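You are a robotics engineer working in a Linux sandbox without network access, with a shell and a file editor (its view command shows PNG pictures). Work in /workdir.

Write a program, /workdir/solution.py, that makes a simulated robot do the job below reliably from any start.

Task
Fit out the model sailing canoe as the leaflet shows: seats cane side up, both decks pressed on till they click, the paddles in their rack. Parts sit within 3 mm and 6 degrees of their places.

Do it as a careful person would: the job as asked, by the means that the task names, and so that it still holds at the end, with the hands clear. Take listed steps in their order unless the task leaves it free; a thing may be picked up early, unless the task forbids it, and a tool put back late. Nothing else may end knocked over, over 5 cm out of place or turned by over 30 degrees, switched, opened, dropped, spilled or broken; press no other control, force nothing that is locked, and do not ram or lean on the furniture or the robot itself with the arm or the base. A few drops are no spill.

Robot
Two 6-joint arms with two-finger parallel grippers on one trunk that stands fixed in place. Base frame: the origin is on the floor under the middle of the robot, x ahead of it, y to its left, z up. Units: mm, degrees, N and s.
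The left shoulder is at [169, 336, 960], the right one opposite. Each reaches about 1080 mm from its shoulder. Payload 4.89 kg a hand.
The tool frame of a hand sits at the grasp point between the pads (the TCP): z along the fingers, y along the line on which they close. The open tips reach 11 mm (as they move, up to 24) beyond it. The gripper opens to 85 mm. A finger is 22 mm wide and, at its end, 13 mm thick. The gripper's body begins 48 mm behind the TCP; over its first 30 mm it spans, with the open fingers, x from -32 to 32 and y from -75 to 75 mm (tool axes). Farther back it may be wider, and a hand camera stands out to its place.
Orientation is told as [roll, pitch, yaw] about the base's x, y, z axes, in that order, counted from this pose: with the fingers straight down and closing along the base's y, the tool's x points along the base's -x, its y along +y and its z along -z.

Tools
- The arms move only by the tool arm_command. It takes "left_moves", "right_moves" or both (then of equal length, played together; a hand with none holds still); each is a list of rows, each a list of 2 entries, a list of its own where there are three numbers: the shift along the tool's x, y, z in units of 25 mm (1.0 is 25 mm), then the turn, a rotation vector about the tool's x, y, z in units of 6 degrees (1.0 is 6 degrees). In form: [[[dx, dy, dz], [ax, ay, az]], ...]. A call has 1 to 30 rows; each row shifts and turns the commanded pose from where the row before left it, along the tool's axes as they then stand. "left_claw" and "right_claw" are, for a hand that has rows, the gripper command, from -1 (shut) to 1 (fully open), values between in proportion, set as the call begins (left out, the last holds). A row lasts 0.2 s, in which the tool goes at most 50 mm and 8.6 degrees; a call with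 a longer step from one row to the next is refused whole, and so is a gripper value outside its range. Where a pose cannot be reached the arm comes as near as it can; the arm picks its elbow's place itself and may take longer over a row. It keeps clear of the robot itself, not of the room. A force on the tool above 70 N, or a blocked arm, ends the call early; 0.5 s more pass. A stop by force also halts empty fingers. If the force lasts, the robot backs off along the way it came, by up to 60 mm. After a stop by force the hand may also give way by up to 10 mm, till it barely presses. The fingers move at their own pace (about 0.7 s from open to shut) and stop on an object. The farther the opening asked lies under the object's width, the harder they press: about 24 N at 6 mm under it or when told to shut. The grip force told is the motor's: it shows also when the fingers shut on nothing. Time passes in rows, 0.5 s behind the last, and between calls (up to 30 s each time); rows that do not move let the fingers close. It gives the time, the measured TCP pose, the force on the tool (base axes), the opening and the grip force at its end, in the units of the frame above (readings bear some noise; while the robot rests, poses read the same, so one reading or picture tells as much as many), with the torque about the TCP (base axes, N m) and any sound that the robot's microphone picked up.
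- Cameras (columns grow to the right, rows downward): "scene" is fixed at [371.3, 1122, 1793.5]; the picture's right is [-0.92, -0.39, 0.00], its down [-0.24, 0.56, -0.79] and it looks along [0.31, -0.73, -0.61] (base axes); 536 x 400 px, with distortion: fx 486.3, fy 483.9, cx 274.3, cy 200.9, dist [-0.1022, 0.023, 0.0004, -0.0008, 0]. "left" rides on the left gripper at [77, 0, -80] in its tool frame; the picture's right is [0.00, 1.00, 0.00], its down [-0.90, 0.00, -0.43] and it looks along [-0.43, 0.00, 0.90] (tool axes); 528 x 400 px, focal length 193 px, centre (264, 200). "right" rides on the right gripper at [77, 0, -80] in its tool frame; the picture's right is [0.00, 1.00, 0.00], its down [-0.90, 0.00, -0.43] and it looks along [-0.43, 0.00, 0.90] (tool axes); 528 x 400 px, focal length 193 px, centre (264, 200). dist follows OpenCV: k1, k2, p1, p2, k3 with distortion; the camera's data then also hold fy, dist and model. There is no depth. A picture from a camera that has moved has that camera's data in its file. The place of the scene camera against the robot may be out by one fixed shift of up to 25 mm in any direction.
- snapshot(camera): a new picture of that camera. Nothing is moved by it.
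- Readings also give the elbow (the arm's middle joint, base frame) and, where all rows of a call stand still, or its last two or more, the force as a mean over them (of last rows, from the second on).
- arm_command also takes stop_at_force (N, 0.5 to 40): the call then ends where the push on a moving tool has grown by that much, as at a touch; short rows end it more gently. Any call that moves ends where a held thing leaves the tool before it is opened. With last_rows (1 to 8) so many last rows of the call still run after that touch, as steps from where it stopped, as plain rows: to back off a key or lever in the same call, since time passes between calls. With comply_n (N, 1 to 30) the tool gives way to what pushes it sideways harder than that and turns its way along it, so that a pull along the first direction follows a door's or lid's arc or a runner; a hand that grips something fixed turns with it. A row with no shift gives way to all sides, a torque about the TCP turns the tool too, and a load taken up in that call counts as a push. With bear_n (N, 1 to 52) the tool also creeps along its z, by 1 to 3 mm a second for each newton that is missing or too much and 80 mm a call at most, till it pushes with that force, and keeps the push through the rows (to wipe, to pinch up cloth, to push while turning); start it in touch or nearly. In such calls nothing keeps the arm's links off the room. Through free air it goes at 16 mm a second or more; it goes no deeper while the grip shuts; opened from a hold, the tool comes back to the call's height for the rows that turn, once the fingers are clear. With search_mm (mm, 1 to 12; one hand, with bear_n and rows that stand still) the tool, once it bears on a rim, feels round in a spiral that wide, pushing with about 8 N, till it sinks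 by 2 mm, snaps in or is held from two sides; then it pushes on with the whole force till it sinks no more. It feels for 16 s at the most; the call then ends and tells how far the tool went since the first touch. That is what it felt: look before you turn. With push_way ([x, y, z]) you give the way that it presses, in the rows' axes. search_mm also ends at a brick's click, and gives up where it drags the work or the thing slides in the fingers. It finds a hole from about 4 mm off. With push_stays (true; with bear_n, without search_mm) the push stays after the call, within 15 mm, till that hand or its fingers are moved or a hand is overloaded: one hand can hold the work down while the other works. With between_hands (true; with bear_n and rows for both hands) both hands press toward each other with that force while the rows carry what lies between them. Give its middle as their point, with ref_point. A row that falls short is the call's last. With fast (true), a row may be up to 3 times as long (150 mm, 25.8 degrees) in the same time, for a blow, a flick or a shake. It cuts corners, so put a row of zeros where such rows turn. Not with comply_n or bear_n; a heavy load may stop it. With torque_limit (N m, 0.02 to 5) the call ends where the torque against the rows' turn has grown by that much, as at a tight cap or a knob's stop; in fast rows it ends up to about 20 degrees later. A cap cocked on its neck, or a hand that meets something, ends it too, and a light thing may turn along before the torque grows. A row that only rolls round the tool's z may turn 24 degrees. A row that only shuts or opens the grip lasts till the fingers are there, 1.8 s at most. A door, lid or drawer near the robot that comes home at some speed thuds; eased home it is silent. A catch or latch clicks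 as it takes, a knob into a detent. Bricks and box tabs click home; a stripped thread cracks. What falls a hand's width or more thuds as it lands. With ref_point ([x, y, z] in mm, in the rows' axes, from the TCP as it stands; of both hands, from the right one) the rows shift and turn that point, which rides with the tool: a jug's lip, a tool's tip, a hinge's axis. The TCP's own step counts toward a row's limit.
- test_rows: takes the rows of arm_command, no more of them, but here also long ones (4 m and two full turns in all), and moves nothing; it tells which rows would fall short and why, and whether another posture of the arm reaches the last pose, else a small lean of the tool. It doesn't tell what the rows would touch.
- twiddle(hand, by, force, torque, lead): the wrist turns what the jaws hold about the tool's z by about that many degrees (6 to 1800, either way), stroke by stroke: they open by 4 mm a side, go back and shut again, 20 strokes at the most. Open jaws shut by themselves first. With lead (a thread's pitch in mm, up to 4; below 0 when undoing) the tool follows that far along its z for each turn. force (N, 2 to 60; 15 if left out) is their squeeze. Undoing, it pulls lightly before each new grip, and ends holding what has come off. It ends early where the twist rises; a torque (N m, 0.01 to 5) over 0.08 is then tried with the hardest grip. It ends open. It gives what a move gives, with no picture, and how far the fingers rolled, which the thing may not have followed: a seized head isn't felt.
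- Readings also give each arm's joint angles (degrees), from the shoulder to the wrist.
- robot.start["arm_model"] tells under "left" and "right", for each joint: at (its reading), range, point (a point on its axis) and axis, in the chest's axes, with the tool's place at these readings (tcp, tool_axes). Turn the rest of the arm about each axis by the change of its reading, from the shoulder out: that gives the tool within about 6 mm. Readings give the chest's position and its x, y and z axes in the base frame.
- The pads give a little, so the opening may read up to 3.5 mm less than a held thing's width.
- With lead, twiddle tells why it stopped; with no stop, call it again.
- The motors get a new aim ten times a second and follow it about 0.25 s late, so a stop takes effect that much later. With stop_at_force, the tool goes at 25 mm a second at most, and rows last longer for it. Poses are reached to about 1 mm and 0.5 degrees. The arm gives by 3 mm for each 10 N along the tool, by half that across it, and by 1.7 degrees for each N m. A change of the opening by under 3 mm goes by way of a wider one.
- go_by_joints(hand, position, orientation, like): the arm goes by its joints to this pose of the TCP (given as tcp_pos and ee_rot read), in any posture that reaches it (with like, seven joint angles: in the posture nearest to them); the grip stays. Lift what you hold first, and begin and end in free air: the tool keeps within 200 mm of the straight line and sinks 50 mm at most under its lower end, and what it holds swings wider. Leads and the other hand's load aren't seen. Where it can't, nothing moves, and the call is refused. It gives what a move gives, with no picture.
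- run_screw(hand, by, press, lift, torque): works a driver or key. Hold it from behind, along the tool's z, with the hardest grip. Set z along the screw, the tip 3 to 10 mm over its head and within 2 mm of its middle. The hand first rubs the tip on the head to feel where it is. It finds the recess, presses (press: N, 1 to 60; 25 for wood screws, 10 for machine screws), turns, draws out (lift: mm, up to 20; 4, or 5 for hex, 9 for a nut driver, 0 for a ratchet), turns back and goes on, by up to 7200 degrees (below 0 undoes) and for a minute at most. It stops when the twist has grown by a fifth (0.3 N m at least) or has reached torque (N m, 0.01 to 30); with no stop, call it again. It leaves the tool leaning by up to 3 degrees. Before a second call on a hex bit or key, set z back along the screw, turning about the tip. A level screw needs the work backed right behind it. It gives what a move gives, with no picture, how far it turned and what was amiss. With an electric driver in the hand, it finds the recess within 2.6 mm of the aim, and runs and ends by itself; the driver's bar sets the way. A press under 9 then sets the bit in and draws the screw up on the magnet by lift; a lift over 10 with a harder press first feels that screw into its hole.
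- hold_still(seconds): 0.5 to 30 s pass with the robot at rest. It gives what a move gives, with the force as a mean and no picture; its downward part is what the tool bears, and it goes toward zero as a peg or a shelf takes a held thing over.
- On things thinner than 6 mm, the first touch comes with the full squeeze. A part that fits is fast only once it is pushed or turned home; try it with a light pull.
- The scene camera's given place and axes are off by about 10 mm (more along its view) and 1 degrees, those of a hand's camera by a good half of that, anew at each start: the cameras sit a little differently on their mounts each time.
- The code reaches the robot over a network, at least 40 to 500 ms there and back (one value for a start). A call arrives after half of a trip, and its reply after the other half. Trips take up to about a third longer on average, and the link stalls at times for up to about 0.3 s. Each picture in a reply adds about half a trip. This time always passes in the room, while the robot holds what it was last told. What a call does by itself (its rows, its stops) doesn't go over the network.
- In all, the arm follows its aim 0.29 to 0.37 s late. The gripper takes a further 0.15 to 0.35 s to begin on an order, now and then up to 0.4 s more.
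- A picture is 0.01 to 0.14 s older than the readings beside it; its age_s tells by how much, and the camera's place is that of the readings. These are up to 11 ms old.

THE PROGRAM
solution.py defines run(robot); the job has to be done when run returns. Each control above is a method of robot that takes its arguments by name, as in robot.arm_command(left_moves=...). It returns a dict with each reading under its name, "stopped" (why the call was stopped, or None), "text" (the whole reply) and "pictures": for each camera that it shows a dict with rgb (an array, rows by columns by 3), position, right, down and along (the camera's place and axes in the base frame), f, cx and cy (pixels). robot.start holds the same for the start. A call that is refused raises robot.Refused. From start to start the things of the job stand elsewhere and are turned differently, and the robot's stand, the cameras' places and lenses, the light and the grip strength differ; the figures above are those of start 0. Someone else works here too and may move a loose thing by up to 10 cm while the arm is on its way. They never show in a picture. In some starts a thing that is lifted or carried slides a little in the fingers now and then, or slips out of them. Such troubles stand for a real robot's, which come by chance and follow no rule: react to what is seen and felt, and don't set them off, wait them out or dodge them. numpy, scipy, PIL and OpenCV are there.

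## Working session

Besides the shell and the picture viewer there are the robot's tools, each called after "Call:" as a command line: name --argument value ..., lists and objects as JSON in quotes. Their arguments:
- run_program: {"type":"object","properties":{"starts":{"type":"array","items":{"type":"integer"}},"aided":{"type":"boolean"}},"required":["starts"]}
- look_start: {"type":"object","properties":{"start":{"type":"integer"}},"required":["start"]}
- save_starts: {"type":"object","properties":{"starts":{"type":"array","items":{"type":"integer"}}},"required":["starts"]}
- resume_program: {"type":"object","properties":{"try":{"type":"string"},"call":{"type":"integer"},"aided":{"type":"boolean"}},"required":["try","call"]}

Start 0 reads:
time: 0.0
left_tcp_pos: [383.1, 618.7, 996.0]
left_ee_rot: [0.0, 0.0, 0.0]
left_ft_force: [0.1, 0.5, 0.5]
left_ft_torque: [0.0, -0.02, -0.01]
left_finger_gap: 85.1
left_finger_force: 0.0
left_joint angles: [-52.3, -15.6, 0.0, 125.2, 109.5, 90.0, -52.3]
left_elbow: [-6.9, 325.7, 1369.8]
right_tcp_pos: [504.7, -243.8, 1092.0]
right_ee_rot: [0.0, 0.0, 0.0]
right_ft_force: [0.6, 0.1, 0.2]
right_ft_torque: [-0.02, 0.01, 0.03]
right_finger_gap: 85.3
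right_finger_force: 0.0
right_joint angles: [5.4, -4.0, 0.0, 101.3, 97.3, 90.0, 5.4]
right_elbow: [29.4, -416.0, 1381.0]
chest position: [0.1, -0.1, 959.9]
chest axes: [[1.0, 0.0, 0.0], [0.0, 1.0, 0.0], [0.0, 0.0, 1.0]]
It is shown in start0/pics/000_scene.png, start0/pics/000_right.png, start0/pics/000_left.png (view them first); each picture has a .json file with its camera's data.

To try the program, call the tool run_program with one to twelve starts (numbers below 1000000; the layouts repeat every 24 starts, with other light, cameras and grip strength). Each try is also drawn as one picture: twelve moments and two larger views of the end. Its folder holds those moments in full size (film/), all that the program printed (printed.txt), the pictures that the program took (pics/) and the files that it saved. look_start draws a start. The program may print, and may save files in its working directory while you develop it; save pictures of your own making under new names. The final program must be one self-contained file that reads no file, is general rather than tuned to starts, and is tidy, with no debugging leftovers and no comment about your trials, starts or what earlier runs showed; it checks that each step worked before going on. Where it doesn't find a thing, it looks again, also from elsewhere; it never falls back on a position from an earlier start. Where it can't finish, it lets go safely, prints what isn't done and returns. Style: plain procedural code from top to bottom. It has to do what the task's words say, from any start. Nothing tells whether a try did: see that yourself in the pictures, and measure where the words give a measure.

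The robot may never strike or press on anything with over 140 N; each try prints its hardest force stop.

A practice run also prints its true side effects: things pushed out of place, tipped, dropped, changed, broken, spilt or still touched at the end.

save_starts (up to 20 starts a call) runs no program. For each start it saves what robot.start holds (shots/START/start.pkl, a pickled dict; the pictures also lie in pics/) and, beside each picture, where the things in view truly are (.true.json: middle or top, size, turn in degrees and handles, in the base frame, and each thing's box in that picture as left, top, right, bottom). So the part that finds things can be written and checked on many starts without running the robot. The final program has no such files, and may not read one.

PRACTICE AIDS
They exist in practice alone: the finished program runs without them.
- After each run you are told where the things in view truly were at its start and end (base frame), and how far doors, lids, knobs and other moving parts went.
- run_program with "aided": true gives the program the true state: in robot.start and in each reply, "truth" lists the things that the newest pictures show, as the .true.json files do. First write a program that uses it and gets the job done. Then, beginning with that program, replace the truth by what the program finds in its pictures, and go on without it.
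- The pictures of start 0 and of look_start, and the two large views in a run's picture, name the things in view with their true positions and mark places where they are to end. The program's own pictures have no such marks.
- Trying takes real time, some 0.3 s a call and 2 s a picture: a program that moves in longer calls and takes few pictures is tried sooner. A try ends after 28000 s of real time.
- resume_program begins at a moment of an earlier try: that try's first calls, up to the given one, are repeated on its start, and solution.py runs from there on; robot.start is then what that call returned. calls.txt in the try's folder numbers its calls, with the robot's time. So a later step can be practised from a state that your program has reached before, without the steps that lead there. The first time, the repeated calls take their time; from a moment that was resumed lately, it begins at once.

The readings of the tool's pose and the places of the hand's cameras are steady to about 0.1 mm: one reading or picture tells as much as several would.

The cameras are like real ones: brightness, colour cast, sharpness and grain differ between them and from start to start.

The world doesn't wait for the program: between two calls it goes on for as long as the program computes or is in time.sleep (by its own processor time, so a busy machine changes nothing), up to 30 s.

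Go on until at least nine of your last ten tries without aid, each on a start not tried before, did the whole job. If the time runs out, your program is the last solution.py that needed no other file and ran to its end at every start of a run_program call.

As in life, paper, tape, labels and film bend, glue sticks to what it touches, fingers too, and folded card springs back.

```bash
cd /workdir; ls -laR . | head -60; cat start0/pics/*.json; nproc; free -g; python3 -c "import cv2, scipy, numpy; print(cv2.__version__, scipy.__version__, numpy.__version__)"
```

```text
.:
total 16
drwxr-xr-x  4 agent agent 4096 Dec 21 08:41 .
drwxr-xr-x 22 root  root  4096 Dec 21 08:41 ..
drwxr-xr-x  2 agent agent 4096 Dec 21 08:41 pics
drwxr-xr-x  3 agent agent 4096 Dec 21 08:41 start0

./pics:
total 8
drwxr-xr-x 2 agent agent 4096 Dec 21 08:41 .
drwxr-xr-x 4 agent agent 4096 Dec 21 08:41 ..

./start0:
total 12
drwxr-xr-x 3 agent agent 4096 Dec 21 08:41 .
drwxr-xr-x 4 agent agent 4096 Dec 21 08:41 ..
drwxr-xr-x 2 agent agent 4096 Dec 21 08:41 pics

./start0/pics:
total 868
drwxr-xr-x 2 agent agent   4096 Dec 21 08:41 .
drwxr-xr-x 3 agent agent   4096 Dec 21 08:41 ..
-rw-r--r-- 1 agent agent    194 Jan  1  1970 000_left.json
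-rw-r--r-- 1 agent agent 281806 Jan  1  1970 000_left.png
-rw-r--r-- 1 agent agent    194 Jan  1  1970 000_right.json
-rw-r--r-- 1 agent agent 289003 Jan  1  1970 000_right.png
-rw-r--r-- 1 agent agent    276 Jan  1  1970 000_scene.json
-rw-r--r-- 1 agent agent 293906 Jan  1  1970 000_scene.png
{"position": [306.1, 618.5, 1076.6], "right": [-0.0009, 1.0, -0.0002], "down": [0.9028, 0.0009, 0.4301], "along": [0.4301, 0.0002, -0.9028], "f": 193.0, "cx": 264.0, "cy": 200.0, "age_s": 0.046}{"position": [427.7, -243.4, 1172.4], "right": [-0.0006, 1.0, 0.0006], "down": [0.9024, 0.0003, 0.4309], "along": [0.4309, 0.0009, -0.9024], "f": 193.0, "cx": 264.0, "cy": 200.0, "age_s": 0.024}{"position": [371.3, 1122.0, 1793.5], "right": [-0.9191, -0.3941, 0.0], "down": [-0.2418, 0.5639, -0.7896], "along": [0.3112, -0.7257, -0.6136], "f": 486.3, "cx": 274.3, "cy": 200.9, "fy": 483.9, "dist": [-0.1022, 0.023, 0.0004, -0.0008, 0], "model": "radial", "age_s": 0.036}2
               total        used        free      shared  buff/cache   available
Mem:               3           0           3           0           0           3
Swap:              0           0           0
4.12.0 1.16.1 2.3.5
```

View /workdir/start0/pics/000_scene.png

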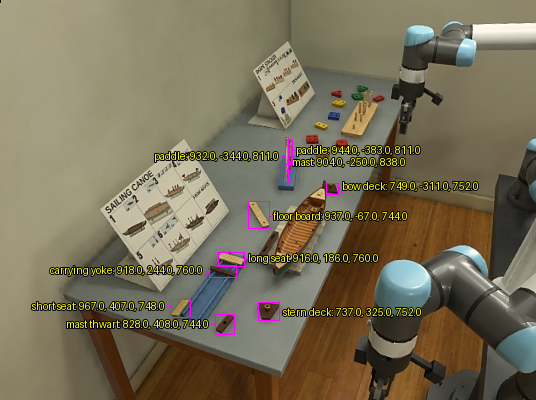

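View /workdir/start0/pics/000_right.png

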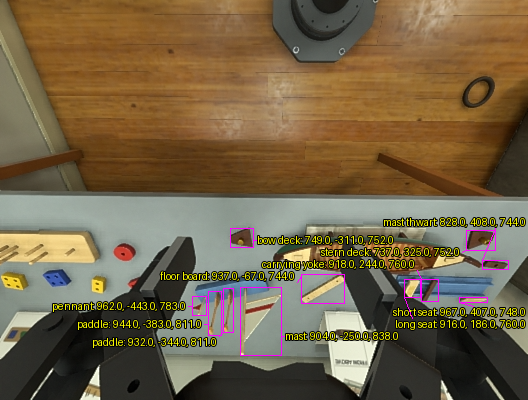

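View /workdir/start0/pics/000_left.png

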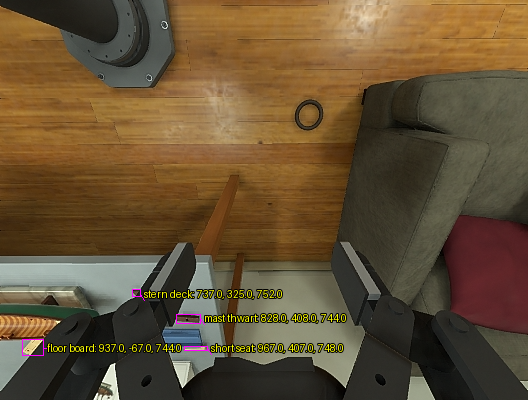

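Call:
save_starts --starts '[0,1,2,3,4,5,6,7,8,9,10,11]'

```text
shots/0: start.pkl, pics/000_scene.true.json, pics/000_right.true.json, pics/000_left.true.json
shots/1: start.pkl, pics/000_scene.true.json, pics/000_right.true.json, pics/000_left.true.json
shots/2: start.pkl, pics/000_scene.true.json, pics/000_right.true.json, pics/000_left.true.json
shots/3: start.pkl, pics/000_scene.true.json, pics/000_right.true.json, pics/000_left.true.json
shots/4: start.pkl, pics/000_scene.true.json, pics/000_right.true.json, pics/000_left.true.json
shots/5: start.pkl, pics/000_scene.true.json, pics/000_right.true.json, pics/000_left.true.json
shots/6: start.pkl, pics/000_scene.true.json, pics/000_right.true.json, pics/000_left.true.json
shots/7: start.pkl, pics/000_scene.true.json, pics/000_right.true.json, pics/000_left.true.json
shots/8: start.pkl, pics/000_scene.true.json, pics/000_right.true.json, pics/000_left.true.json
shots/9: start.pkl, pics/000_scene.true.json, pics/000_right.true.json, pics/000_left.true.json
shots/10: start.pkl, pics/000_scene.true.json, pics/000_right.true.json, pics/000_left.true.json
shots/11: start.pkl, pics/000_scene.true.json, pics/000_right.true.json, pics/000_left.true.json
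```

Call:
look_start --start 1

```text
time: 0.0
left_tcp_pos: [628.1, 172.0, 1063.8]
left_ee_rot: [0.0, 0.0, 0.0]
left_ft_force: [-0.5, 0.6, -0.4]
left_ft_torque: [0.06, -0.02, -0.03]
left_finger_gap: 85.0
left_finger_force: 0.2
left_joint angles: [11.1, 16.1, 0.0, 83.0, 99.2, 90.0, 11.1]
left_elbow: [175.6, 389.0, 1369.0]
right_tcp_pos: [591.8, -274.4, 1020.0]
right_ee_rot: [0.0, 0.0, 0.0]
right_ft_force: [-0.7, 0.4, -0.9]
right_ft_torque: [-0.02, -0.01, -0.01]
right_finger_gap: 85.3
right_finger_force: 0.1
right_joint angles: [1.2, 8.3, 0.0, 99.3, 107.6, 90.0, 1.2]
right_elbow: [121.1, -411.9, 1379.7]
chest position: [0.0, -0.0, 960.1]
chest axes: [[1.0, 0.0, 0.0], [0.0, 1.0, 0.0], [0.0, 0.0, 1.0]]
pictures: runs/002_start1/pics/000_scene.png, runs/002_start1/pics/000_right.png, runs/002_start1/pics/000_left.png
```

```bash
cd /workdir; python3 -c "
import pickle, json
d=pickle.load(open('shots/0/start.pkl','rb'))
for k,v in d.items():
    if k=='pictures':
        for c,p in v.items(): print(c,{a:(b if a!='rgb' else b.shape) for a,b in p.items()})
    else: print(k, v)
"; cat shots/0/pics/000_scene.true.json; ls shots/0/pics
```

```text
stopped None
text time: 0.0
left_tcp_pos: [383.1, 618.7, 996.0]
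left_ee_rot: [0.0, 0.0, 0.0]
left_ft_force: [0.1, 0.5, 0.5]
left_ft_torque: [0.0, -0.02, -0.01]
left_finger_gap: 85.1
left_finger_force: 0.0
left_joint angles: [-52.3, -15.6, 0.0, 125.2, 109.5, 90.0, -52.3]
left_elbow: [-6.9, 325.7, 1369.8]
right_tcp_pos: [504.7, -243.8, 1092.0]
right_ee_rot: [0.0, 0.0, 0.0]
right_ft_force: [0.6, 0.1, 0.2]
right_ft_torque: [-0.02, 0.01, 0.03]
right_finger_gap: 85.3
right_finger_force: 0.0
right_joint angles: [5.4, -4.0, 0.0, 101.3, 97.3, 90.0, 5.4]
right_elbow: [29.4, -416.0, 1381.0]
chest position: [0.1, -0.1, 959.9]
chest axes: [[1.0, 0.0, 0.0], [0.0, 1.0, 0.0], [0.0, 0.0, 1.0]]
time 0.0
left_tcp_pos [383.1, 618.7, 996.0]
left_ee_rot [0.0, 0.0, 0.0]
left_ft_force [0.1, 0.5, 0.5]
left_ft_torque [0.0, -0.02, -0.01]
left_finger_gap 85.1
left_finger_force 0.0
left_joint angles [-52.3, -15.6, 0.0, 125.2, 109.5, 90.0, -52.3]
left_elbow [-6.9, 325.7, 1369.8]
right_tcp_pos [504.7, -243.8, 1092.0]
right_ee_rot [0.0, 0.0, 0.0]
right_ft_force [0.6, 0.1, 0.2]
right_ft_torque [-0.02, 0.01, 0.03]
right_finger_gap 85.3
right_finger_force 0.0
right_joint angles [5.4, -4.0, 0.0, 101.3, 97.3, 90.0, 5.4]
right_elbow [29.4, -416.0, 1381.0]
chest position [0.1, -0.1, 959.9]
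chest axes [[1.0, 0.0, 0.0], [0.0, 1.0, 0.0], [0.0, 0.0, 1.0]]
scene {'position': array([ 371.3, 1122. , 1793.5]), 'right': array([-0.9191, -0.3941,  0.    ]), 'down': array([-0.2418,  0.5639, -0.7896]), 'along': array([ 0.3112, -0.7257, -0.6136]), 'f': 486.3, 'cx': 274.3, 'cy': 200.9, 'fy': 483.9, 'dist': array([-0.1022,  0.023 ,  0.0004, -0.0008,  0.    ]), 'model': 'radial', 'age_s': 0.036, 'rgb': (400, 536, 3)}
right {'position': array([ 427.7, -243.4, 1172.4]), 'right': array([-6.e-04,  1.e+00,  6.e-04]), 'down': array([9.024e-01, 3.000e-04, 4.309e-01]), 'along': array([ 4.309e-01,  9.000e-04, -9.024e-01]), 'f': 193.0, 'cx': 264.0, 'cy': 200.0, 'age_s': 0.024, 'rgb': (400, 528, 3)}
left {'position': array([ 306.1,  618.5, 1076.6]), 'right': array([-9.e-04,  1.e+00, -2.e-04]), 'down': array([9.028e-01, 9.000e-04, 4.301e-01]), 'along': array([ 4.301e-01,  2.000e-04, -9.028e-01]), 'f': 193.0, 'cx': 264.0, 'cy': 200.0, 'age_s': 0.046, 'rgb': (400, 528, 3)}
arm_model {'left': {'at': [-52.27, -15.64, 0.0, 125.18, 109.53, 90.0, -52.27], 'range': [[-170.0, 170.0], [-95.0, 112.0], [0.0, 0.0], [2.0, 164.0], [-66.0, 273.0], [-170.0, 170.0], [-175.0, 175.0]], 'point': [[60.0, 420.0, 0.0], [169.1, 335.6, 0.0], [169.1, 335.6, 0.0], [-4.6, 325.1, 409.3], [221.5, 617.3, 278.2], [321.9, 539.6, 278.2], [383.1, 618.6, 178.2]], 'axis': [[0.0, 0.0, -1.0], [-0.7909, 0.6119, 0.0], [0.0, 0.0, 0.0], [-0.7909, 0.6119, 0.0], [0.7909, -0.6119, 0.0], [0.6119, 0.7909, 0.0], [0.0, 0.0, 1.0]], 'slides': [False, False, False, False, False, False, False], 'tcp': [383.1, 618.6, 36.1], 'tool_axes': [[-1.0, 0.0, 0.0], [0.0, 1.0, 0.0], [0.0, 0.0, -1.0]]}, 'right': {'at': [5.36, -4.0, 0.0, 101.29, 97.32, 89.97, 5.37], 'range': [[-170.0, 170.0], [-95.0, 112.0], [0.0, 0.0], [2.0, 164.0], [-66.0, 273.0], [-170.0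, 170.0], [-175.0, 175.0]], 'point': [[60.0, -420.0, 0.0], [47.1, -282.6, 0.0], [47.1, -282.6, 0.0], [29.9, -415.8, 424.0], [417.0, -379.5, 374.2], [405.1, -253.0, 374.2], [504.7, -243.7, 274.2]], 'axis': [[0.0, 0.0, 1.0], [-0.0934, 0.9956, 0.0], [0.0, 0.0, 0.0], [-0.0934, 0.9956, 0.0], [0.0934, -0.9956, 0.0], [-0.9956, -0.0934, -0.0004], [0.0003, 0.0005, -1.0]], 'slides': [False, False, False, False, False, False, False], 'tcp': [504.8, -243.6, 132.2], 'tool_axes': [[-1.0, 0.0002, -0.0003], [0.0002, 1.0, 0.0005], [0.0003, 0.0005, -1.0]]}}
{"time_s": 0.0, "things": [{"name": "short seat", "centre": [967.0, 407.0, 748.0], "size": [26.0, 63.0, 8.0], "yaw": -2.0, "tilt": 21, "foot_top_z": [740.0, 757.0], "box": [171, 299, 190, 317]}, {"name": "carrying yoke", "centre": [918.0, 244.0, 760.0], "size": [14.0, 86.0, 8.0], "yaw": -91.0, "tilt": 0, "foot_top_z": [756.0, 764.0], "box": [209, 265, 236, 277]}, {"name": "long seat", "centre": [916.0, 186.0, 760.0], "size": [26.0, 79.0, 8.0], "yaw": -91.0, "tilt": 0, "foot_top_z": [756.0, 764.0], "box": [218, 252, 244, 266]}, {"name": "mast thwart", "centre": [828.0, 408.0, 744.0], "size": [20.0, 61.0, 8.0], "yaw": 172.0, "tilt": 0, "foot_top_z": [740.0, 748.0], "box": [215, 314, 234, 334]}, {"name": "floor board", "centre": [937.0, -67.0, 744.0], "size": [150.0, 26.0, 9.0], "yaw": -46.0, "tilt": 0, "foot_top_z": [740.0, 749.0], "box": [248, 201, 269, 228]}, {"name": "mast", "centre": [904.0, -250.0, 838.0], "size": [108.0, 8.0, 190.0], "yaw": -73.0, "tilt": 4, "foot_top_z": [740.0, 936.0], "box": [285, 137, 288, 183]}, {"name": "pennant", "centre": [962.0, -443.0, 783.0], "size": [37.0, 6.0, 75.0], "yaw": 107.0, "tilt": 2, "foot_top_z": [745.0, 821.0]}, {"name": "paddle", "centre": [932.0, -344.0, 811.0], "size": [24.0, 8.0, 131.0],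 "yaw": 17.0, "tilt": 2, "foot_top_z": [746.0, 877.0], "box": [285, 145, 291, 170]}, {"name": "paddle", "centre": [944.0, -383.0, 811.0], "size": [24.0, 8.0, 131.0], "yaw": 17.0, "tilt": 2, "foot_top_z": [746.0, 877.0], "box": [285, 139, 292, 164]}, {"name": "bow deck", "centre": [749.0, -311.0, 752.0], "size": [56.0, 62.0, 24.0], "yaw": -83.0, "tilt": 0, "foot_top_z": [740.0, 764.0], "box": [326, 183, 338, 194]}, {"name": "stern deck", "centre": [737.0, 325.0, 752.0], "size": [56.0, 62.0, 24.0], "yaw": -76.0, "tilt": 0, "foot_top_z": [740.0, 764.0], "box": [258, 302, 279, 320]}]}000_left.json
000_left.png
000_left.true.json
000_right.json
000_right.png
000_right.true.json
000_scene.json
000_scene.png
000_scene.true.json
```

View /workdir/runs/002_start1/pics/000_scene.png

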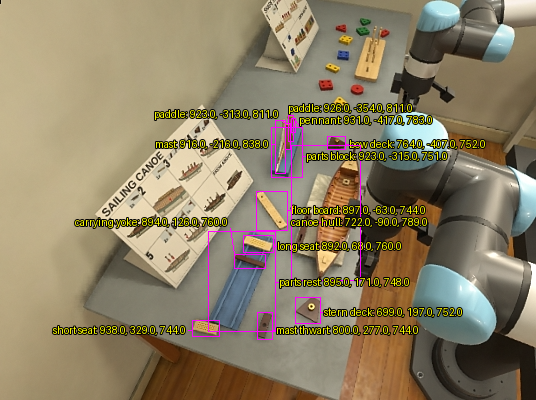

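View /workdir/runs/002_start1/pics/000_left.png

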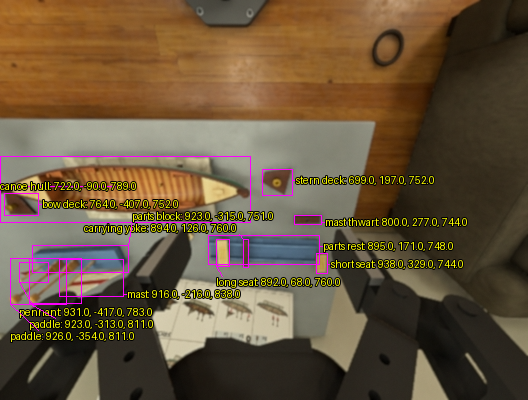

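Call:
save_starts --starts '[12,13,14,15,16,17,18,19,20,21,22,23]'

```text
shots/12: start.pkl, pics/000_scene.true.json, pics/000_right.true.json, pics/000_left.true.json
shots/13: start.pkl, pics/000_scene.true.json, pics/000_right.true.json, pics/000_left.true.json
shots/14: start.pkl, pics/000_scene.true.json, pics/000_right.true.json, pics/000_left.true.json
shots/15: start.pkl, pics/000_scene.true.json, pics/000_right.true.json, pics/000_left.true.json
shots/16: start.pkl, pics/000_scene.true.json, pics/000_right.true.json, pics/000_left.true.json
shots/17: start.pkl, pics/000_scene.true.json, pics/000_right.true.json, pics/000_left.true.json
shots/18: start.pkl, pics/000_scene.true.json, pics/000_right.true.json, pics/000_left.true.json
shots/19: start.pkl, pics/000_scene.true.json, pics/000_right.true.json, pics/000_left.true.json
shots/20: start.pkl, pics/000_scene.true.json, pics/000_right.true.json, pics/000_left.true.json
shots/21: start.pkl, pics/000_scene.true.json, pics/000_right.true.json, pics/000_left.true.json
shots/22: start.pkl, pics/000_scene.true.json, pics/000_right.true.json, pics/000_left.true.json
shots/23: start.pkl, pics/000_scene.true.json, pics/000_right.true.json, pics/000_left.true.json
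```

```bash
cd /workdir; cat > show_truth.py <<'E'
import json,sys,glob,pickle
for s in map(int,sys.argv[1:]):
    seen={}
    for f in glob.glob(f'shots/{s}/pics/*.true.json'):
        for t in json.load(open(f))['things']:
            seen[(t['name'],tuple(t.get('centre',[])))]=t
    d=pickle.load(open(f'shots/{s}/start.pkl','rb'))
    print('== start',s,d['left_tcp_pos'],d['right_tcp_pos'],d['chest position'],d['pictures']['scene']['position'],d['pictures']['left']['f'],d['pictures']['left']['rgb'].shape)
    for k in sorted(seen):
        t=seen[k]; print('  ',{a:b for a,b in t.items() if a!='box'})
E
python3 show_truth.py 0 1 2 3 4 5 6 7
```

```text
== start 0 [383.1, 618.7, 996.0] [504.7, -243.8, 1092.0] [0.1, -0.1, 959.9] [ 371.3 1122.  1793.5] 193.0 (400, 528, 3)
   {'name': 'bow deck', 'centre': [749.0, -311.0, 752.0], 'size': [56.0, 62.0, 24.0], 'yaw': -83.0, 'tilt': 0, 'foot_top_z': [740.0, 764.0]}
   {'name': 'carrying yoke', 'centre': [918.0, 244.0, 760.0], 'size': [14.0, 86.0, 8.0], 'yaw': -91.0, 'tilt': 0, 'foot_top_z': [756.0, 764.0]}
   {'name': 'floor board', 'centre': [937.0, -67.0, 744.0], 'size': [150.0, 26.0, 9.0], 'yaw': -46.0, 'tilt': 0, 'foot_top_z': [740.0, 749.0]}
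   {'name': 'long seat', 'centre': [916.0, 186.0, 760.0], 'size': [26.0, 79.0, 8.0], 'yaw': -91.0, 'tilt': 0, 'foot_top_z': [756.0, 764.0]}
   {'name': 'mast', 'centre': [904.0, -250.0, 838.0], 'size': [108.0, 8.0, 190.0], 'yaw': -73.0, 'tilt': 4, 'foot_top_z': [740.0, 936.0]}
   {'name': 'mast thwart', 'centre': [828.0, 408.0, 744.0], 'size': [20.0, 61.0, 8.0], 'yaw': 172.0, 'tilt': 0, 'foot_top_z': [740.0, 748.0]}
   {'name': 'paddle', 'centre': [932.0, -344.0, 811.0], 'size': [24.0, 8.0, 131.0], 'yaw': 17.0, 'tilt': 2, 'foot_top_z': [746.0, 877.0]}
   {'name': 'paddle', 'centre': [944.0, -383.0, 811.0], 'size': [24.0, 8.0, 131.0], 'yaw': 17.0, 'tilt': 2, 'foot_top_z': [746.0, 877.0]}
   {'name': 'pennant', 'centre': [962.0, -443.0, 783.0], 'size': [37.0, 6.0, 75.0], 'yaw': 107.0, 'tilt': 2, 'foot_top_z': [745.0, 821.0]}
   {'name': 'short seat', 'centre': [967.0, 407.0, 748.0], 'size': [26.0, 63.0, 8.0], 'yaw': -2.0, 'tilt': 21, 'foot_top_z': [740.0, 757.0]}
   {'name': 'stern deck', 'centre': [737.0, 325.0, 752.0], 'size': [56.0, 62.0, 24.0], 'yaw': -76.0, 'tilt': 0, 'foot_top_z': [740.0, 764.0]}
== start 1 [628.1, 172.0, 1063.8] [591.8, -274.4, 1020.0] [0.0, -0.0, 960.1] [ 702.6  505.3 1624.9] 193.0 (400, 528, 3)
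   {'name': 'bow deck', 'centre': [764.0, -407.0, 752.0], 'size': [56.0, 62.0, 24.0], 'yaw': -180.0, 'tilt': 0, 'foot_top_z': [740.0, 764.0]}
   {'name': 'canoe hull', 'centre': [722.0, -90.0, 789.0], 'size': [474.0, 145.0, 98.0], 'yaw': -90.0, 'tilt': 0, 'foot_top_z': [740.0, 838.0]}
   {'name': 'carrying yoke', 'centre': [894.0, 126.0, 760.0], 'size': [14.0, 86.0, 8.0], 'yaw': -92.0, 'tilt': 0, 'foot_top_z': [756.0, 764.0]}
   {'name': 'floor board', 'centre': [897.0, -63.0, 744.0], 'size': [150.0, 26.0, 9.0], 'yaw': -41.0, 'tilt': 0, 'foot_top_z': [740.0, 749.0]}
   {'name': 'long seat', 'centre': [892.0, 68.0, 760.0], 'size': [26.0, 79.0, 8.0], 'yaw': -92.0, 'tilt': 0, 'foot_top_z': [756.0, 764.0]}
   {'name': 'mast', 'centre': [916.0, -216.0, 838.0], 'size': [108.0, 8.0, 190.0], 'yaw': -86.0, 'tilt': 4, 'foot_top_z': [740.0, 936.0]}
   {'name': 'mast thwart', 'centre': [800.0, 277.0, 744.0], 'size': [20.0, 61.0, 8.0], 'yaw': -178.0, 'tilt': 0, 'foot_top_z': [740.0, 748.0]}
   {'name': 'paddle', 'centre': [923.0, -313.0, 811.0], 'size': [24.0, 8.0, 131.0], 'yaw': 4.0, 'tilt': 2, 'foot_top_z': [746.0, 877.0]}
   {'name': 'paddle', 'centre': [926.0, -354.0, 811.0], 'size': [24.0, 8.0, 131.0], 'yaw': 4.0, 'tilt': 2, 'foot_top_z': [746.0, 877.0]}
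   {'name': 'parts block', 'centre': [923.0, -315.0, 751.0], 'size': [220.0, 60.0, 22.0], 'yaw': -86.0, 'tilt': 0, 'foot_top_z': [740.0, 762.0]}
   {'name': 'parts rest', 'centre': [895.0, 171.0, 748.0], 'size': [280.0, 80.0, 16.0], 'yaw': -92.0, 'tilt': 0, 'foot_top_z': [740.0, 756.0]}
   {'name': 'pennant', 'centre': [931.0, -417.0, 783.0], 'size': [37.0, 6.0, 75.0], 'yaw': 94.0, 'tilt': 2, 'foot_top_z': [745.0, 821.0]}
   {'name': 'short seat', 'centre': [938.0, 329.0, 744.0], 'size': [26.0, 63.0, 8.0], 'yaw': 96.0, 'tilt': 0, 'foot_top_z': [740.0, 748.0]}
   {'name': 'stern deck', 'centre': [699.0, 197.0, 752.0], 'size': [56.0, 62.0, 24.0], 'yaw': 79.0, 'tilt': 0, 'foot_top_z': [740.0, 764.0]}
== start 2 [552.5, 95.5, 1060.1] [499.5, -345.6, 1072.2] [0.0, 0.0, 959.9] [ 464.2  415.6 1617.3] 193.0 (400, 528, 3)
   {'name': 'bow deck', 'centre': [1045.0, -546.0, 752.0], 'size': [56.0, 62.0, 24.0], 'yaw': 37.0, 'tilt': 0, 'foot_top_z': [740.0, 764.0]}
   {'name': 'canoe hull', 'centre': [722.0, -140.0, 789.0], 'size': [474.0, 145.0, 98.0], 'yaw': -90.0, 'tilt': 0, 'foot_top_z': [740.0, 838.0]}
   {'name': 'carrying yoke', 'centre': [873.0, 60.0, 760.0], 'size': [14.0, 86.0, 8.0], 'yaw': -84.0, 'tilt': 0, 'foot_top_z': [756.0, 764.0]}
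   {'name': 'floor board', 'centre': [918.0, -148.0, 744.0], 'size': [150.0, 26.0, 9.0], 'yaw': -56.0, 'tilt': 0, 'foot_top_z': [740.0, 749.0]}
   {'name': 'long seat', 'centre': [878.0, 2.0, 760.0], 'size': [26.0, 79.0, 8.0], 'yaw': -84.0, 'tilt': 0, 'foot_top_z': [756.0, 764.0]}
   {'name': 'mast', 'centre': [848.0, -311.0, 838.0], 'size': [108.0, 8.0, 190.0], 'yaw': -88.0, 'tilt': 4, 'foot_top_z': [740.0, 936.0]}
   {'name': 'mast thwart', 'centre': [882.0, -117.0, 753.0], 'size': [20.0, 61.0, 8.0], 'yaw': -26.0, 'tilt': 0, 'foot_top_z': [749.0, 757.0]}
   {'name': 'paddle', 'centre': [853.0, -409.0, 811.0], 'size': [24.0, 8.0, 131.0], 'yaw': 2.0, 'tilt': 2, 'foot_top_z': [746.0, 877.0]}
   {'name': 'paddle', 'centre': [854.0, -450.0, 811.0], 'size': [24.0, 8.0, 131.0], 'yaw': 2.0, 'tilt': 2, 'foot_top_z': [746.0, 877.0]}
   {'name': 'parts rest', 'centre': [868.0, 105.0, 748.0], 'size': [280.0, 80.0, 16.0], 'yaw': -84.0, 'tilt': 0, 'foot_top_z': [740.0, 756.0]}
   {'name': 'pennant', 'centre': [857.0, -513.0, 783.0], 'size': [37.0, 6.0, 75.0], 'yaw': 92.0, 'tilt': 2, 'foot_top_z': [745.0, 821.0]}
   {'name': 'short seat', 'centre': [919.0, 274.0, 744.0], 'size': [26.0, 63.0, 8.0], 'yaw': 40.0, 'tilt': 0, 'foot_top_z': [740.0, 748.0]}
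   {'name': 'stern deck', 'centre': [737.0, 183.0, 752.0], 'size': [56.0, 62.0, 24.0], 'yaw': 43.0, 'tilt': 0, 'foot_top_z': [740.0, 764.0]}
== start 3 [619.2, 213.0, 1063.0] [658.6, -313.7, 1004.8] [0.1, -0.0, 960.0] [ 295.  1270.7 1806.6] 193.0 (400, 528, 3)
   {'name': 'bow deck', 'centre': [773.0, -355.0, 752.0], 'size': [56.0, 62.0, 24.0], 'yaw': 130.0, 'tilt': 0, 'foot_top_z': [740.0, 764.0]}
   {'name': 'canoe hull', 'centre': [722.0, -40.0, 789.0], 'size': [474.0, 145.0, 98.0], 'yaw': -90.0, 'tilt': 0, 'foot_top_z': [740.0, 838.0]}
   {'name': 'carrying yoke', 'centre': [909.0, 236.0, 760.0], 'size': [14.0, 86.0, 8.0], 'yaw': -92.0, 'tilt': 0, 'foot_top_z': [756.0, 764.0]}
   {'name': 'floor board', 'centre': [894.0, -20.0, 744.0], 'size': [150.0, 26.0, 9.0], 'yaw': -58.0, 'tilt': 0, 'foot_top_z': [740.0, 749.0]}
   {'name': 'long seat', 'centre': [907.0, 178.0, 760.0], 'size': [26.0, 79.0, 8.0], 'yaw': -92.0, 'tilt': 0, 'foot_top_z': [756.0, 764.0]}
   {'name': 'mast', 'centre': [891.0, -247.0, 838.0], 'size': [108.0, 8.0, 190.0], 'yaw': -85.0, 'tilt': 4, 'foot_top_z': [740.0, 936.0]}
   {'name': 'mast thwart', 'centre': [792.0, 255.0, 744.0], 'size': [20.0, 61.0, 8.0], 'yaw': 55.0, 'tilt': 0, 'foot_top_z': [740.0, 748.0]}
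   {'name': 'paddle', 'centre': [899.0, -344.0, 811.0], 'size': [24.0, 8.0, 131.0], 'yaw': 5.0, 'tilt': 2, 'foot_top_z': [746.0, 877.0]}
   {'name': 'paddle', 'centre': [903.0, -385.0, 811.0], 'size': [24.0, 8.0, 131.0], 'yaw': 5.0, 'tilt': 2, 'foot_top_z': [746.0, 877.0]}
   {'name': 'parts block', 'centre': [900.0, -347.0, 751.0], 'size': [220.0, 60.0, 22.0], 'yaw': -85.0, 'tilt': 0, 'foot_top_z': [740.0, 762.0]}
   {'name': 'parts rest', 'centre': [910.0, 281.0, 748.0], 'size': [280.0, 80.0, 16.0], 'yaw': -92.0, 'tilt': 0, 'foot_top_z': [740.0, 756.0]}
   {'name': 'pennant', 'centre': [908.0, -448.0, 783.0], 'size': [37.0, 6.0, 75.0], 'yaw': 95.0, 'tilt': 2, 'foot_top_z': [745.0, 821.0]}
   {'name': 'short seat', 'centre': [867.0, 20.0, 753.0], 'size': [26.0, 63.0, 8.0], 'yaw': -47.0, 'tilt': 0, 'foot_top_z': [749.0, 757.0]}
   {'name': 'stern deck', 'centre': [736.0, 364.0, 752.0], 'size': [56.0, 62.0, 24.0], 'yaw': 11.0, 'tilt': 0, 'foot_top_z': [740.0, 764.0]}
   {'name': 'wooden triangle', 'centre': [804.0, -575.0, 748.0], 'size': [58.0, 53.0, 16.0], 'yaw': -42.0, 'tilt': 0, 'foot_top_z': [740.0, 756.0]}
== start 4 [509.7, 233.3, 1007.9] [403.9, -601.1, 1084.9] [-0.0, 0.0, 959.9] [ 488.4  854.7 1904. ] 193.0 (400, 528, 3)
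   {'name': 'bow deck', 'centre': [769.0, -314.0, 752.0], 'size': [56.0, 62.0, 24.0], 'yaw': -176.0, 'tilt': 0, 'foot_top_z': [740.0, 764.0]}
   {'name': 'canoe hull', 'centre': [722.0, 10.0, 789.0], 'size': [474.0, 145.0, 98.0], 'yaw': -90.0, 'tilt': 0, 'foot_top_z': [740.0, 838.0]}
   {'name': 'carrying yoke', 'centre': [930.0, 274.0, 760.0], 'size': [14.0, 86.0, 8.0], 'yaw': -77.0, 'tilt': 0, 'foot_top_z': [756.0, 764.0]}
   {'name': 'floor board', 'centre': [911.0, 37.0, 744.0], 'size': [150.0, 26.0, 9.0], 'yaw': -93.0, 'tilt': 0, 'foot_top_z': [740.0, 749.0]}
   {'name': 'long seat', 'centre': [942.0, 218.0, 760.0], 'size': [26.0, 79.0, 8.0], 'yaw': -77.0, 'tilt': 0, 'foot_top_z': [756.0, 764.0]}
   {'name': 'mast', 'centre': [947.0, -204.0, 838.0], 'size': [108.0, 8.0, 190.0], 'yaw': -96.0, 'tilt': 4, 'foot_top_z': [740.0, 936.0]}
   {'name': 'mast thwart', 'centre': [759.0, 385.0, 744.0], 'size': [20.0, 61.0, 8.0], 'yaw': -7.0, 'tilt': 0, 'foot_top_z': [740.0, 748.0]}
   {'name': 'paddle', 'centre': [932.0, -343.0, 811.0], 'size': [24.0, 8.0, 131.0], 'yaw': -6.0, 'tilt': 2, 'foot_top_z': [746.0, 877.0]}
   {'name': 'paddle', 'centre': [936.0, -302.0, 811.0], 'size': [24.0, 8.0, 131.0], 'yaw': -6.0, 'tilt': 2, 'foot_top_z': [746.0, 877.0]}
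   {'name': 'pennant', 'centre': [925.0, -405.0, 783.0], 'size': [37.0, 6.0, 75.0], 'yaw': 84.0, 'tilt': 2, 'foot_top_z': [745.0, 821.0]}
   {'name': 'short seat', 'centre': [830.0, 384.0, 744.0], 'size': [26.0, 63.0, 8.0], 'yaw': 102.0, 'tilt': 0, 'foot_top_z': [740.0, 748.0]}
   {'name': 'stern deck', 'centre': [666.0, 313.0, 752.0], 'size': [56.0, 62.0, 24.0], 'yaw': -119.0, 'tilt': 0, 'foot_top_z': [740.0, 764.0]}
== start 5 [648.4, 337.1, 1054.5] [657.6, -285.2, 1022.0] [-0.1, 0.1, 960.0] [ 611.8 -635.7 1453.7] 193.0 (400, 528, 3)
   {'name': 'bow deck', 'centre': [720.0, -306.0, 752.0], 'size': [56.0, 62.0, 24.0], 'yaw': -60.0, 'tilt': 0, 'foot_top_z': [740.0, 764.0]}
   {'name': 'canoe hull', 'centre': [722.0, 10.0, 789.0], 'size': [474.0, 145.0, 98.0], 'yaw': -90.0, 'tilt': 0, 'foot_top_z': [740.0, 838.0]}
   {'name': 'carrying yoke', 'centre': [896.0, 224.0, 760.0], 'size': [14.0, 86.0, 8.0], 'yaw': -90.0, 'tilt': 0, 'foot_top_z': [756.0, 764.0]}
   {'name': 'floor board', 'centre': [926.0, 12.0, 744.0], 'size': [150.0, 26.0, 9.0], 'yaw': -28.0, 'tilt': 0, 'foot_top_z': [740.0, 749.0]}
   {'name': 'long seat', 'centre': [896.0, 166.0, 760.0], 'size': [26.0, 79.0, 8.0], 'yaw': -90.0, 'tilt': 0, 'foot_top_z': [756.0, 764.0]}
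   {'name': 'mast', 'centre': [844.0, -159.0, 838.0], 'size': [108.0, 8.0, 190.0], 'yaw': -89.0, 'tilt': 4, 'foot_top_z': [740.0, 936.0]}
   {'name': 'mast thwart', 'centre': [976.0, 170.0, 744.0], 'size': [20.0, 61.0, 8.0], 'yaw': -170.0, 'tilt': 0, 'foot_top_z': [740.0, 748.0]}
   {'name': 'paddle', 'centre': [847.0, -257.0, 811.0], 'size': [24.0, 8.0, 131.0], 'yaw': 1.0, 'tilt': 2, 'foot_top_z': [746.0, 877.0]}
   {'name': 'paddle', 'centre': [848.0, -298.0, 811.0], 'size': [24.0, 8.0, 131.0], 'yaw': 1.0, 'tilt': 2, 'foot_top_z': [746.0, 877.0]}
   {'name': 'parts block', 'centre': [847.0, -259.0, 751.0], 'size': [220.0, 60.0, 22.0], 'yaw': -89.0, 'tilt': 0, 'foot_top_z': [740.0, 762.0]}
   {'name': 'parts rest', 'centre': [895.0, 269.0, 748.0], 'size': [280.0, 80.0, 16.0], 'yaw': -90.0, 'tilt': 0, 'foot_top_z': [740.0, 756.0]}
   {'name': 'pennant', 'centre': [850.0, -361.0, 783.0], 'size': [37.0, 6.0, 75.0], 'yaw': 91.0, 'tilt': 2, 'foot_top_z': [745.0, 821.0]}
   {'name': 'short seat', 'centre': [963.0, 315.0, 747.0], 'size': [26.0, 63.0, 8.0], 'yaw': 136.0, 'tilt': 6, 'foot_top_z': [740.0, 754.0]}
   {'name': 'stern deck', 'centre': [797.0, 388.0, 752.0], 'size': [56.0, 62.0, 24.0], 'yaw': -23.0, 'tilt': 0, 'foot_top_z': [740.0, 764.0]}
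   {'name': 'wooden triangle', 'centre': [804.0, -525.0, 748.0], 'size': [58.0, 53.0, 16.0], 'yaw': -42.0, 'tilt': 0, 'foot_top_z': [740.0, 756.0]}
== start 6 [591.0, 269.1, 1078.0] [370.7, -637.4, 1091.8] [0.1, 0.1, 959.9] [ 417.2 -926.2 1536.9] 193.0 (400, 528, 3)
   {'name': 'bow deck', 'centre': [703.0, -349.0, 752.0], 'size': [56.0, 62.0, 24.0], 'yaw': 121.0, 'tilt': 0, 'foot_top_z': [740.0, 764.0]}
   {'name': 'carrying yoke', 'centre': [876.0, 196.0, 760.0], 'size': [14.0, 86.0, 8.0], 'yaw': -100.0, 'tilt': 0, 'foot_top_z': [756.0, 764.0]}
   {'name': 'floor board', 'centre': [1006.0, -345.0, 744.0], 'size': [150.0, 26.0, 9.0], 'yaw': 56.0, 'tilt': 0, 'foot_top_z': [740.0, 749.0]}
   {'name': 'long seat', 'centre': [866.0, 139.0, 760.0], 'size': [26.0, 79.0, 8.0], 'yaw': -100.0, 'tilt': 0, 'foot_top_z': [756.0, 764.0]}
   {'name': 'mast', 'centre': [897.0, -240.0, 838.0], 'size': [108.0, 8.0, 190.0], 'yaw': -90.0, 'tilt': 4, 'foot_top_z': [740.0, 936.0]}
   {'name': 'mast thwart', 'centre': [850.0, 26.0, 744.0], 'size': [20.0, 61.0, 8.0], 'yaw': -101.0, 'tilt': 0, 'foot_top_z': [740.0, 748.0]}
   {'name': 'paddle', 'centre': [898.0, -379.0, 811.0], 'size': [24.0, 8.0, 131.0], 'yaw': 0.0, 'tilt': 2, 'foot_top_z': [746.0, 877.0]}
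   {'name': 'paddle', 'centre': [898.0, -338.0, 811.0], 'size': [24.0, 8.0, 131.0], 'yaw': 0.0, 'tilt': 2, 'foot_top_z': [746.0, 877.0]}
   {'name': 'parts rest', 'centre': [885.0, 240.0, 748.0], 'size': [280.0, 80.0, 16.0], 'yaw': -100.0, 'tilt': 0, 'foot_top_z': [740.0, 756.0]}
   {'name': 'pennant', 'centre': [899.0, -442.0, 783.0], 'size': [37.0, 6.0, 75.0], 'yaw': 90.0, 'tilt': 2, 'foot_top_z': [745.0, 821.0]}
   {'name': 'short seat', 'centre': [854.0, 385.0, 748.0], 'size': [26.0, 63.0, 8.0], 'yaw': -163.0, 'tilt': 9, 'foot_top_z': [740.0, 755.0]}
   {'name': 'stern deck', 'centre': [655.0, 268.0, 752.0], 'size': [56.0, 62.0, 24.0], 'yaw': -16.0, 'tilt': 0, 'foot_top_z': [740.0, 764.0]}
== start 7 [650.2, 248.7, 1022.4] [415.0, -616.6, 1032.6] [0.1, 0.0, 960.0] [ 413.4 -635.7 1746.3] 193.0 (400, 528, 3)
   {'name': 'bow deck', 'centre': [1012.0, -441.0, 752.0], 'size': [56.0, 62.0, 24.0], 'yaw': -120.0, 'tilt': 0, 'foot_top_z': [740.0, 764.0]}
   {'name': 'canoe hull', 'centre': [722.0, -40.0, 789.0], 'size': [474.0, 145.0, 98.0], 'yaw': -90.0, 'tilt': 0, 'foot_top_z': [740.0, 838.0]}
   {'name': 'carrying yoke', 'centre': [885.0, 178.0, 760.0], 'size': [14.0, 86.0, 8.0], 'yaw': -82.0, 'tilt': 0, 'foot_top_z': [756.0, 764.0]}
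   {'name': 'floor board', 'centre': [897.0, -60.0, 744.0], 'size': [150.0, 26.0, 9.0], 'yaw': 59.0, 'tilt': 0, 'foot_top_z': [740.0, 749.0]}
   {'name': 'long seat', 'centre': [893.0, 120.0, 760.0], 'size': [26.0, 79.0, 8.0], 'yaw': -82.0, 'tilt': 0, 'foot_top_z': [756.0, 764.0]}
   {'name': 'mast', 'centre': [886.0, -225.0, 838.0], 'size': [108.0, 8.0, 190.0], 'yaw': -89.0, 'tilt': 4, 'foot_top_z': [740.0, 936.0]}
   {'name': 'mast thwart', 'centre': [818.0, 290.0, 753.0], 'size': [20.0, 61.0, 8.0], 'yaw': -73.0, 'tilt': 17, 'foot_top_z': [740.0, 766.0]}
   {'name': 'paddle', 'centre': [888.0, -323.0, 811.0], 'size': [24.0, 8.0, 131.0], 'yaw': 1.0, 'tilt': 2, 'foot_top_z': [746.0, 877.0]}
   {'name': 'paddle', 'centre': [889.0, -364.0, 811.0], 'size': [24.0, 8.0, 131.0], 'yaw': 1.0, 'tilt': 2, 'foot_top_z': [746.0, 877.0]}
   {'name': 'parts rest', 'centre': [879.0, 222.0, 748.0], 'size': [280.0, 80.0, 16.0], 'yaw': -82.0, 'tilt': 0, 'foot_top_z': [740.0, 756.0]}
   {'name': 'pennant', 'centre': [891.0, -427.0, 783.0], 'size': [37.0, 6.0, 75.0], 'yaw': 91.0, 'tilt': 2, 'foot_top_z': [745.0, 821.0]}
   {'name': 'short seat', 'centre': [844.0, 404.0, 744.0], 'size': [26.0, 63.0, 8.0], 'yaw': 123.0, 'tilt': 0, 'foot_top_z': [740.0, 748.0]}
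   {'name': 'stern deck', 'centre': [700.0, 294.0, 752.0], 'size': [56.0, 62.0, 24.0], 'yaw': -109.0, 'tilt': 0, 'foot_top_z': [740.0, 764.0]}
   {'name': 'wooden circle', 'centre': [750.0, -690.0, 748.0], 'size': [52.0, 52.0, 16.0], 'yaw': -90.0, 'tilt': 0, 'foot_top_z': [740.0, 756.0]}
```

```bash
cd /workdir; cat > tab.py <<'E'
import json,sys,glob,pickle
names=['canoe hull','parts rest','parts block','floor board','short seat','long seat','carrying yoke','mast thwart','bow deck','stern deck','mast','pennant']
for s in range(24):
    seen={}
    for f in glob.glob(f'shots/{s}/pics/*.true.json'):
        for t in json.load(open(f))['things']:
            seen[t['name']]=t
    print('==',s, [k for k in seen if k not in names and k!='paddle'])
    print('   '+' | '.join(f"{n.split()[0][:5]}{n.split()[-1][:2]} {int(seen[n]['centre'][0])},{int(seen[n]['centre'][1])},{int(seen[n]['centre'][2])} y{int(seen[n]['yaw'])}"+(f" t{seen[n]['tilt']}" if seen[n]['tilt'] and n not in('mast','pennant') else '') for n in names if n in seen))
E
python3 tab.py
python3 -c "
from PIL import Image
ims=[Image.open(f'shots/{s}/pics/000_scene.png') for s in range(1,13)]
print([i.size for i in ims])
W=Image.new('RGB',(536*3,400*4))
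for i,m in enumerate(ims): W.paste(m,(536*(i%3),400*(i//3)))
W.save('pics/m1.png')
"
```

```text
== 0 []
   floorbo 937,-67,744 y-46 | shortse 967,407,748 y-2 t21 | longse 916,186,760 y-91 | carryyo 918,244,760 y-91 | mastth 828,408,744 y172 | bowde 749,-311,752 y-83 | sternde 737,325,752 y-76 | mastma 904,-250,838 y-73 | pennape 962,-443,783 y107
== 1 []
   canoehu 722,-90,789 y-90 | partsre 895,171,748 y-92 | partsbl 923,-315,751 y-86 | floorbo 897,-63,744 y-41 | shortse 938,329,744 y96 | longse 892,68,760 y-92 | carryyo 894,126,760 y-92 | mastth 800,277,744 y-178 | bowde 764,-407,752 y-180 | sternde 699,197,752 y79 | mastma 916,-216,838 y-86 | pennape 931,-417,783 y94
== 2 []
   canoehu 722,-140,789 y-90 | partsre 868,105,748 y-84 | floorbo 918,-148,744 y-56 | shortse 919,274,744 y40 | longse 878,2,760 y-84 | carryyo 873,60,760 y-84 | mastth 882,-117,753 y-26 | bowde 1045,-546,752 y37 | sternde 737,183,752 y43 | mastma 848,-311,838 y-88 | pennape 857,-513,783 y92
== 3 ['wooden triangle']
   canoehu 722,-40,789 y-90 | partsre 910,281,748 y-92 | partsbl 900,-347,751 y-85 | floorbo 894,-20,744 y-58 | shortse 867,20,753 y-47 | longse 907,178,760 y-92 | carryyo 909,236,760 y-92 | mastth 792,255,744 y55 | bowde 773,-355,752 y130 | sternde 736,364,752 y11 | mastma 891,-247,838 y-85 | pennape 908,-448,783 y95
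== 4 []
   canoehu 722,10,789 y-90 | floorbo 911,37,744 y-93 | shortse 830,384,744 y102 | longse 942,218,760 y-77 | carryyo 930,274,760 y-77 | mastth 759,385,744 y-7 | bowde 769,-314,752 y-176 | sternde 666,313,752 y-119 | mastma 947,-204,838 y-96 | pennape 925,-405,783 y84
== 5 ['wooden triangle']
   canoehu 722,10,789 y-90 | partsre 895,269,748 y-90 | partsbl 847,-259,751 y-89 | floorbo 926,12,744 y-28 | shortse 963,315,747 y136 t6 | longse 896,166,760 y-90 | carryyo 896,224,760 y-90 | mastth 976,170,744 y-170 | bowde 720,-306,752 y-60 | sternde 797,388,752 y-23 | mastma 844,-159,838 y-89 | pennape 850,-361,783 y91
== 6 []
   partsre 885,240,748 y-100 | floorbo 1006,-345,744 y56 | shortse 854,385,748 y-163 t9 | longse 866,139,760 y-100 | carryyo 876,196,760 y-100 | mastth 850,26,744 y-101 | bowde 703,-349,752 y121 | sternde 655,268,752 y-16 | mastma 897,-240,838 y-90 | pennape 899,-442,783 y90
== 7 ['wooden circle']
   canoehu 722,-40,789 y-90 | partsre 879,222,748 y-82 | floorbo 897,-60,744 y59 | shortse 844,404,744 y123 | longse 893,120,760 y-82 | carryyo 885,178,760 y-82 | mastth 818,290,753 y-73 t17 | bowde 1012,-441,752 y-120 | sternde 700,294,752 y-109 | mastma 886,-225,838 y-89 | pennape 891,-427,783 y91
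== 8 []
   canoehu 722,-40,789 y-90 | partsbl 848,-351,751 y-89 | floorbo 906,12,744 y-114 | shortse 846,274,748 y-101 t6 | longse 921,175,760 y-82 | carryyo 913,233,760 y-82 | mastth 777,366,744 y-14 | bowde 709,-345,752 y-99 | sternde 692,331,752 y-141 | mastma 846,-251,838 y-89 | pennape 850,-453,783 y91
== 9 []
   canoehu 722,60,789 y-90 | partsre 875,340,748 y-81 | floorbo 892,113,744 y50 | shortse 832,386,757 y88 t24 | longse 891,238,760 y-81 | carryyo 882,295,760 y-81 | mastth 718,353,744 y-163 | bowde 757,-274,752 y-25 | sternde 740,467,752 y165 | mastma 859,-84,838 y-84 | pennape 880,-285,783 y96
== 10 []
   canoehu 722,60,789 y-90 | floorbo 896,21,744 y38 | shortse 682,375,744 y-160 | longse 920,252,760 y-81 | carryyo 910,309,760 y-81 | mastth 985,208,744 y-65 | bowde 995,-98,752 y-157 | sternde 884,149,752 y-110 | mastma 897,-150,838 y-96 | pennape 876,-351,783 y84
== 11 ['wooden circle']
   floorbo 891,32,744 y-91 | shortse 824,422,755 y133 t22 | longse 889,217,760 y-83 | carryyo 882,274,760 y-83 | mastth 980,395,744 y39 | bowde 850,-133,752 y179 | sternde 712,300,752 y11 | mastma 901,-193,838 y-93 | pennape 891,-394,783 y87
== 12 []
   canoehu 722,-90,789 y-90 | floorbo 918,-179,744 y-34 | shortse 920,241,760 y-108 | longse 975,78,760 y-75 | carryyo 959,134,760 y-75 | mastth 941,332,744 y100 | bowde 684,-393,752 y-70 | sternde 714,253,752 y-53 | mastma 887,-320,838 y-75 | pennape 940,-515,783 y105
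== 13 ['wooden circle']
   canoehu 722,10,789 y-90 | partsre 922,276,748 y-89 | floorbo 898,0,744 y127 | shortse 881,439,747 y-33 t15 | longse 923,173,760 y-89 | carryyo 922,231,760 y-89 | mastth 782,430,744 y-132 | bowde 725,-375,752 y157 | sternde 742,328,752 y85 | mastma 894,-254,838 y-104 | pennape 844,-450,783 y75
== 14 ['wooden triangle']
   canoehu 722,-40,789 y-90 | partsre 913,237,748 y-90 | partsbl 878,-251,751 y-79 | floorbo 831,107,744 y96 | shortse 969,397,744 y-6 | longse 913,134,760 y-90 | carryyo 913,192,760 y-90 | mastth 899,329,755 y0 t38 | bowde 699,-379,752 y48 | sternde 689,291,752 y-13 | mastma 858,-153,838 y-79 | pennape 897,-351,783 y101
== 15 []
   canoehu 722,-90,789 y-90 | floorbo 905,-101,744 y56 | shortse 891,209,758 y-46 t16 | longse 905,77,760 y-90 | carryyo 905,135,760 y-90 | mastth 823,87,744 y11 | bowde 1047,-344,752 y43 | sternde 1048,242,752 y-180 | mastma 862,-344,838 y-83 | pennape 886,-544,783 y97
== 16 ['wooden triangle']
   canoehu 722,-40,789 y-90 | partsre 908,218,748 y-89 | partsbl 938,-318,751 y-94 | floorbo 932,-43,744 y102 | shortse 788,385,744 y93 | longse 909,115,760 y-89 | carryyo 909,173,760 y-89 | mastth 888,15,744 y23 | bowde 700,-379,752 y-22 | sternde 807,295,752 y75 | mastma 944,-218,838 y-94 | pennape 931,-420,783 y86
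== 17 ['wooden triangle']
   canoehu 722,60,789 y-90 | partsre 894,315,748 y-88 | partsbl 868,-219,751 y-97 | floorbo 987,-201,744 y101 | shortse 888,501,744 y111 | longse 896,212,760 y-88 | carryyo 895,270,760 y-88 | mastth 981,326,744 y169 | bowde 689,-267,752 y108 | sternde 763,403,752 y-125 | mastma 881,-120,838 y-97 | pennape 855,-320,783 y83
== 18 ['wooden triangle', 'wooden circle', 'wooden square']
   canoehu 722,10,789 y-90 | partsbl 914,-296,751 y-68 | floorbo 841,14,744 y101 | shortse 801,442,744 y-109 | longse 898,184,760 y-96 | carryyo 904,241,760 y-96 | mastth 957,378,755 y-39 t28 | bowde 652,-382,752 y-139 | sternde 931,-22,752 y-75 | mastma 876,-203,838 y-68 | pennape 952,-391,783 y112
== 19 []
   canoehu 722,-40,789 y-90 | partsre 867,227,748 y-83 | partsbl 879,-365,751 y-79 | floorbo 930,-125,744 y-20 | shortse 824,308,757 y-133 t29 | longse 879,125,760 y-83 | carryyo 873,182,760 y-83 | mastth 854,65,744 y-119 | bowde 660,-345,752 y-21 | sternde 987,366,752 y-144 | mastma 858,-267,838 y-78 | pennape 899,-465,783 y102
== 20 []
   canoehu 722,-40,789 y-90 | partsre 903,263,748 y-88 | floorbo 895,-103,744 y165 | shortse 853,92,744 y143 | longse 906,160,760 y-88 | carryyo 904,218,760 y-88 | mastth 965,54,744 y-10 | bowde 769,-342,752 y-128 | sternde 1031,365,752 y-84 | mastma 882,-275,838 y-81 | pennape 912,-475,783 y99
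== 21 ['wooden triangle', 'wooden circle', 'wooden square']
   canoehu 722,10,789 y-90 | partsbl 850,-313,751 y-95 | floorbo 951,-189,744 y-68 | shortse 679,325,744 y-108 | longse 885,197,760 y-104 | carryyo 899,253,760 y-104 | mastth 906,-6,744 y-78 | bowde 701,-377,752 y-76 | sternde 932,76,752 y-92 | mastma 858,-213,838 y-95 | pennape 842,-415,783 y85
== 22 []
   canoehu 722,10,789 y-90 | partsre 880,275,748 y-90 | floorbo 932,42,744 y111 | shortse 835,456,744 y71 | longse 881,172,760 y-90 | carryyo 880,230,760 y-90 | mastth 905,441,747 y-153 t6 | bowde 668,-348,752 y-138 | sternde 710,424,752 y45 | mastma 919,-199,838 y-108 | pennape 856,-390,783 y72
== 23 ['wooden circle']
   canoehu 722,-40,789 y-90 | floorbo 971,-88,744 y-71 | shortse 901,404,744 y-73 | longse 911,132,760 y-96 | carryyo 918,190,760 y-96 | mastth 888,23,744 y167 | bowde 695,-411,752 y173 | sternde 747,322,752 y-5 | mastma 973,-252,838 y-116 | pennape 883,-433,783 y64
[(536, 400), (536, 400), (536, 400), (536, 400), (536, 400), (536, 400), (536, 400), (536, 400), (536, 400), (536, 400), (536, 400), (536, 400)]
```

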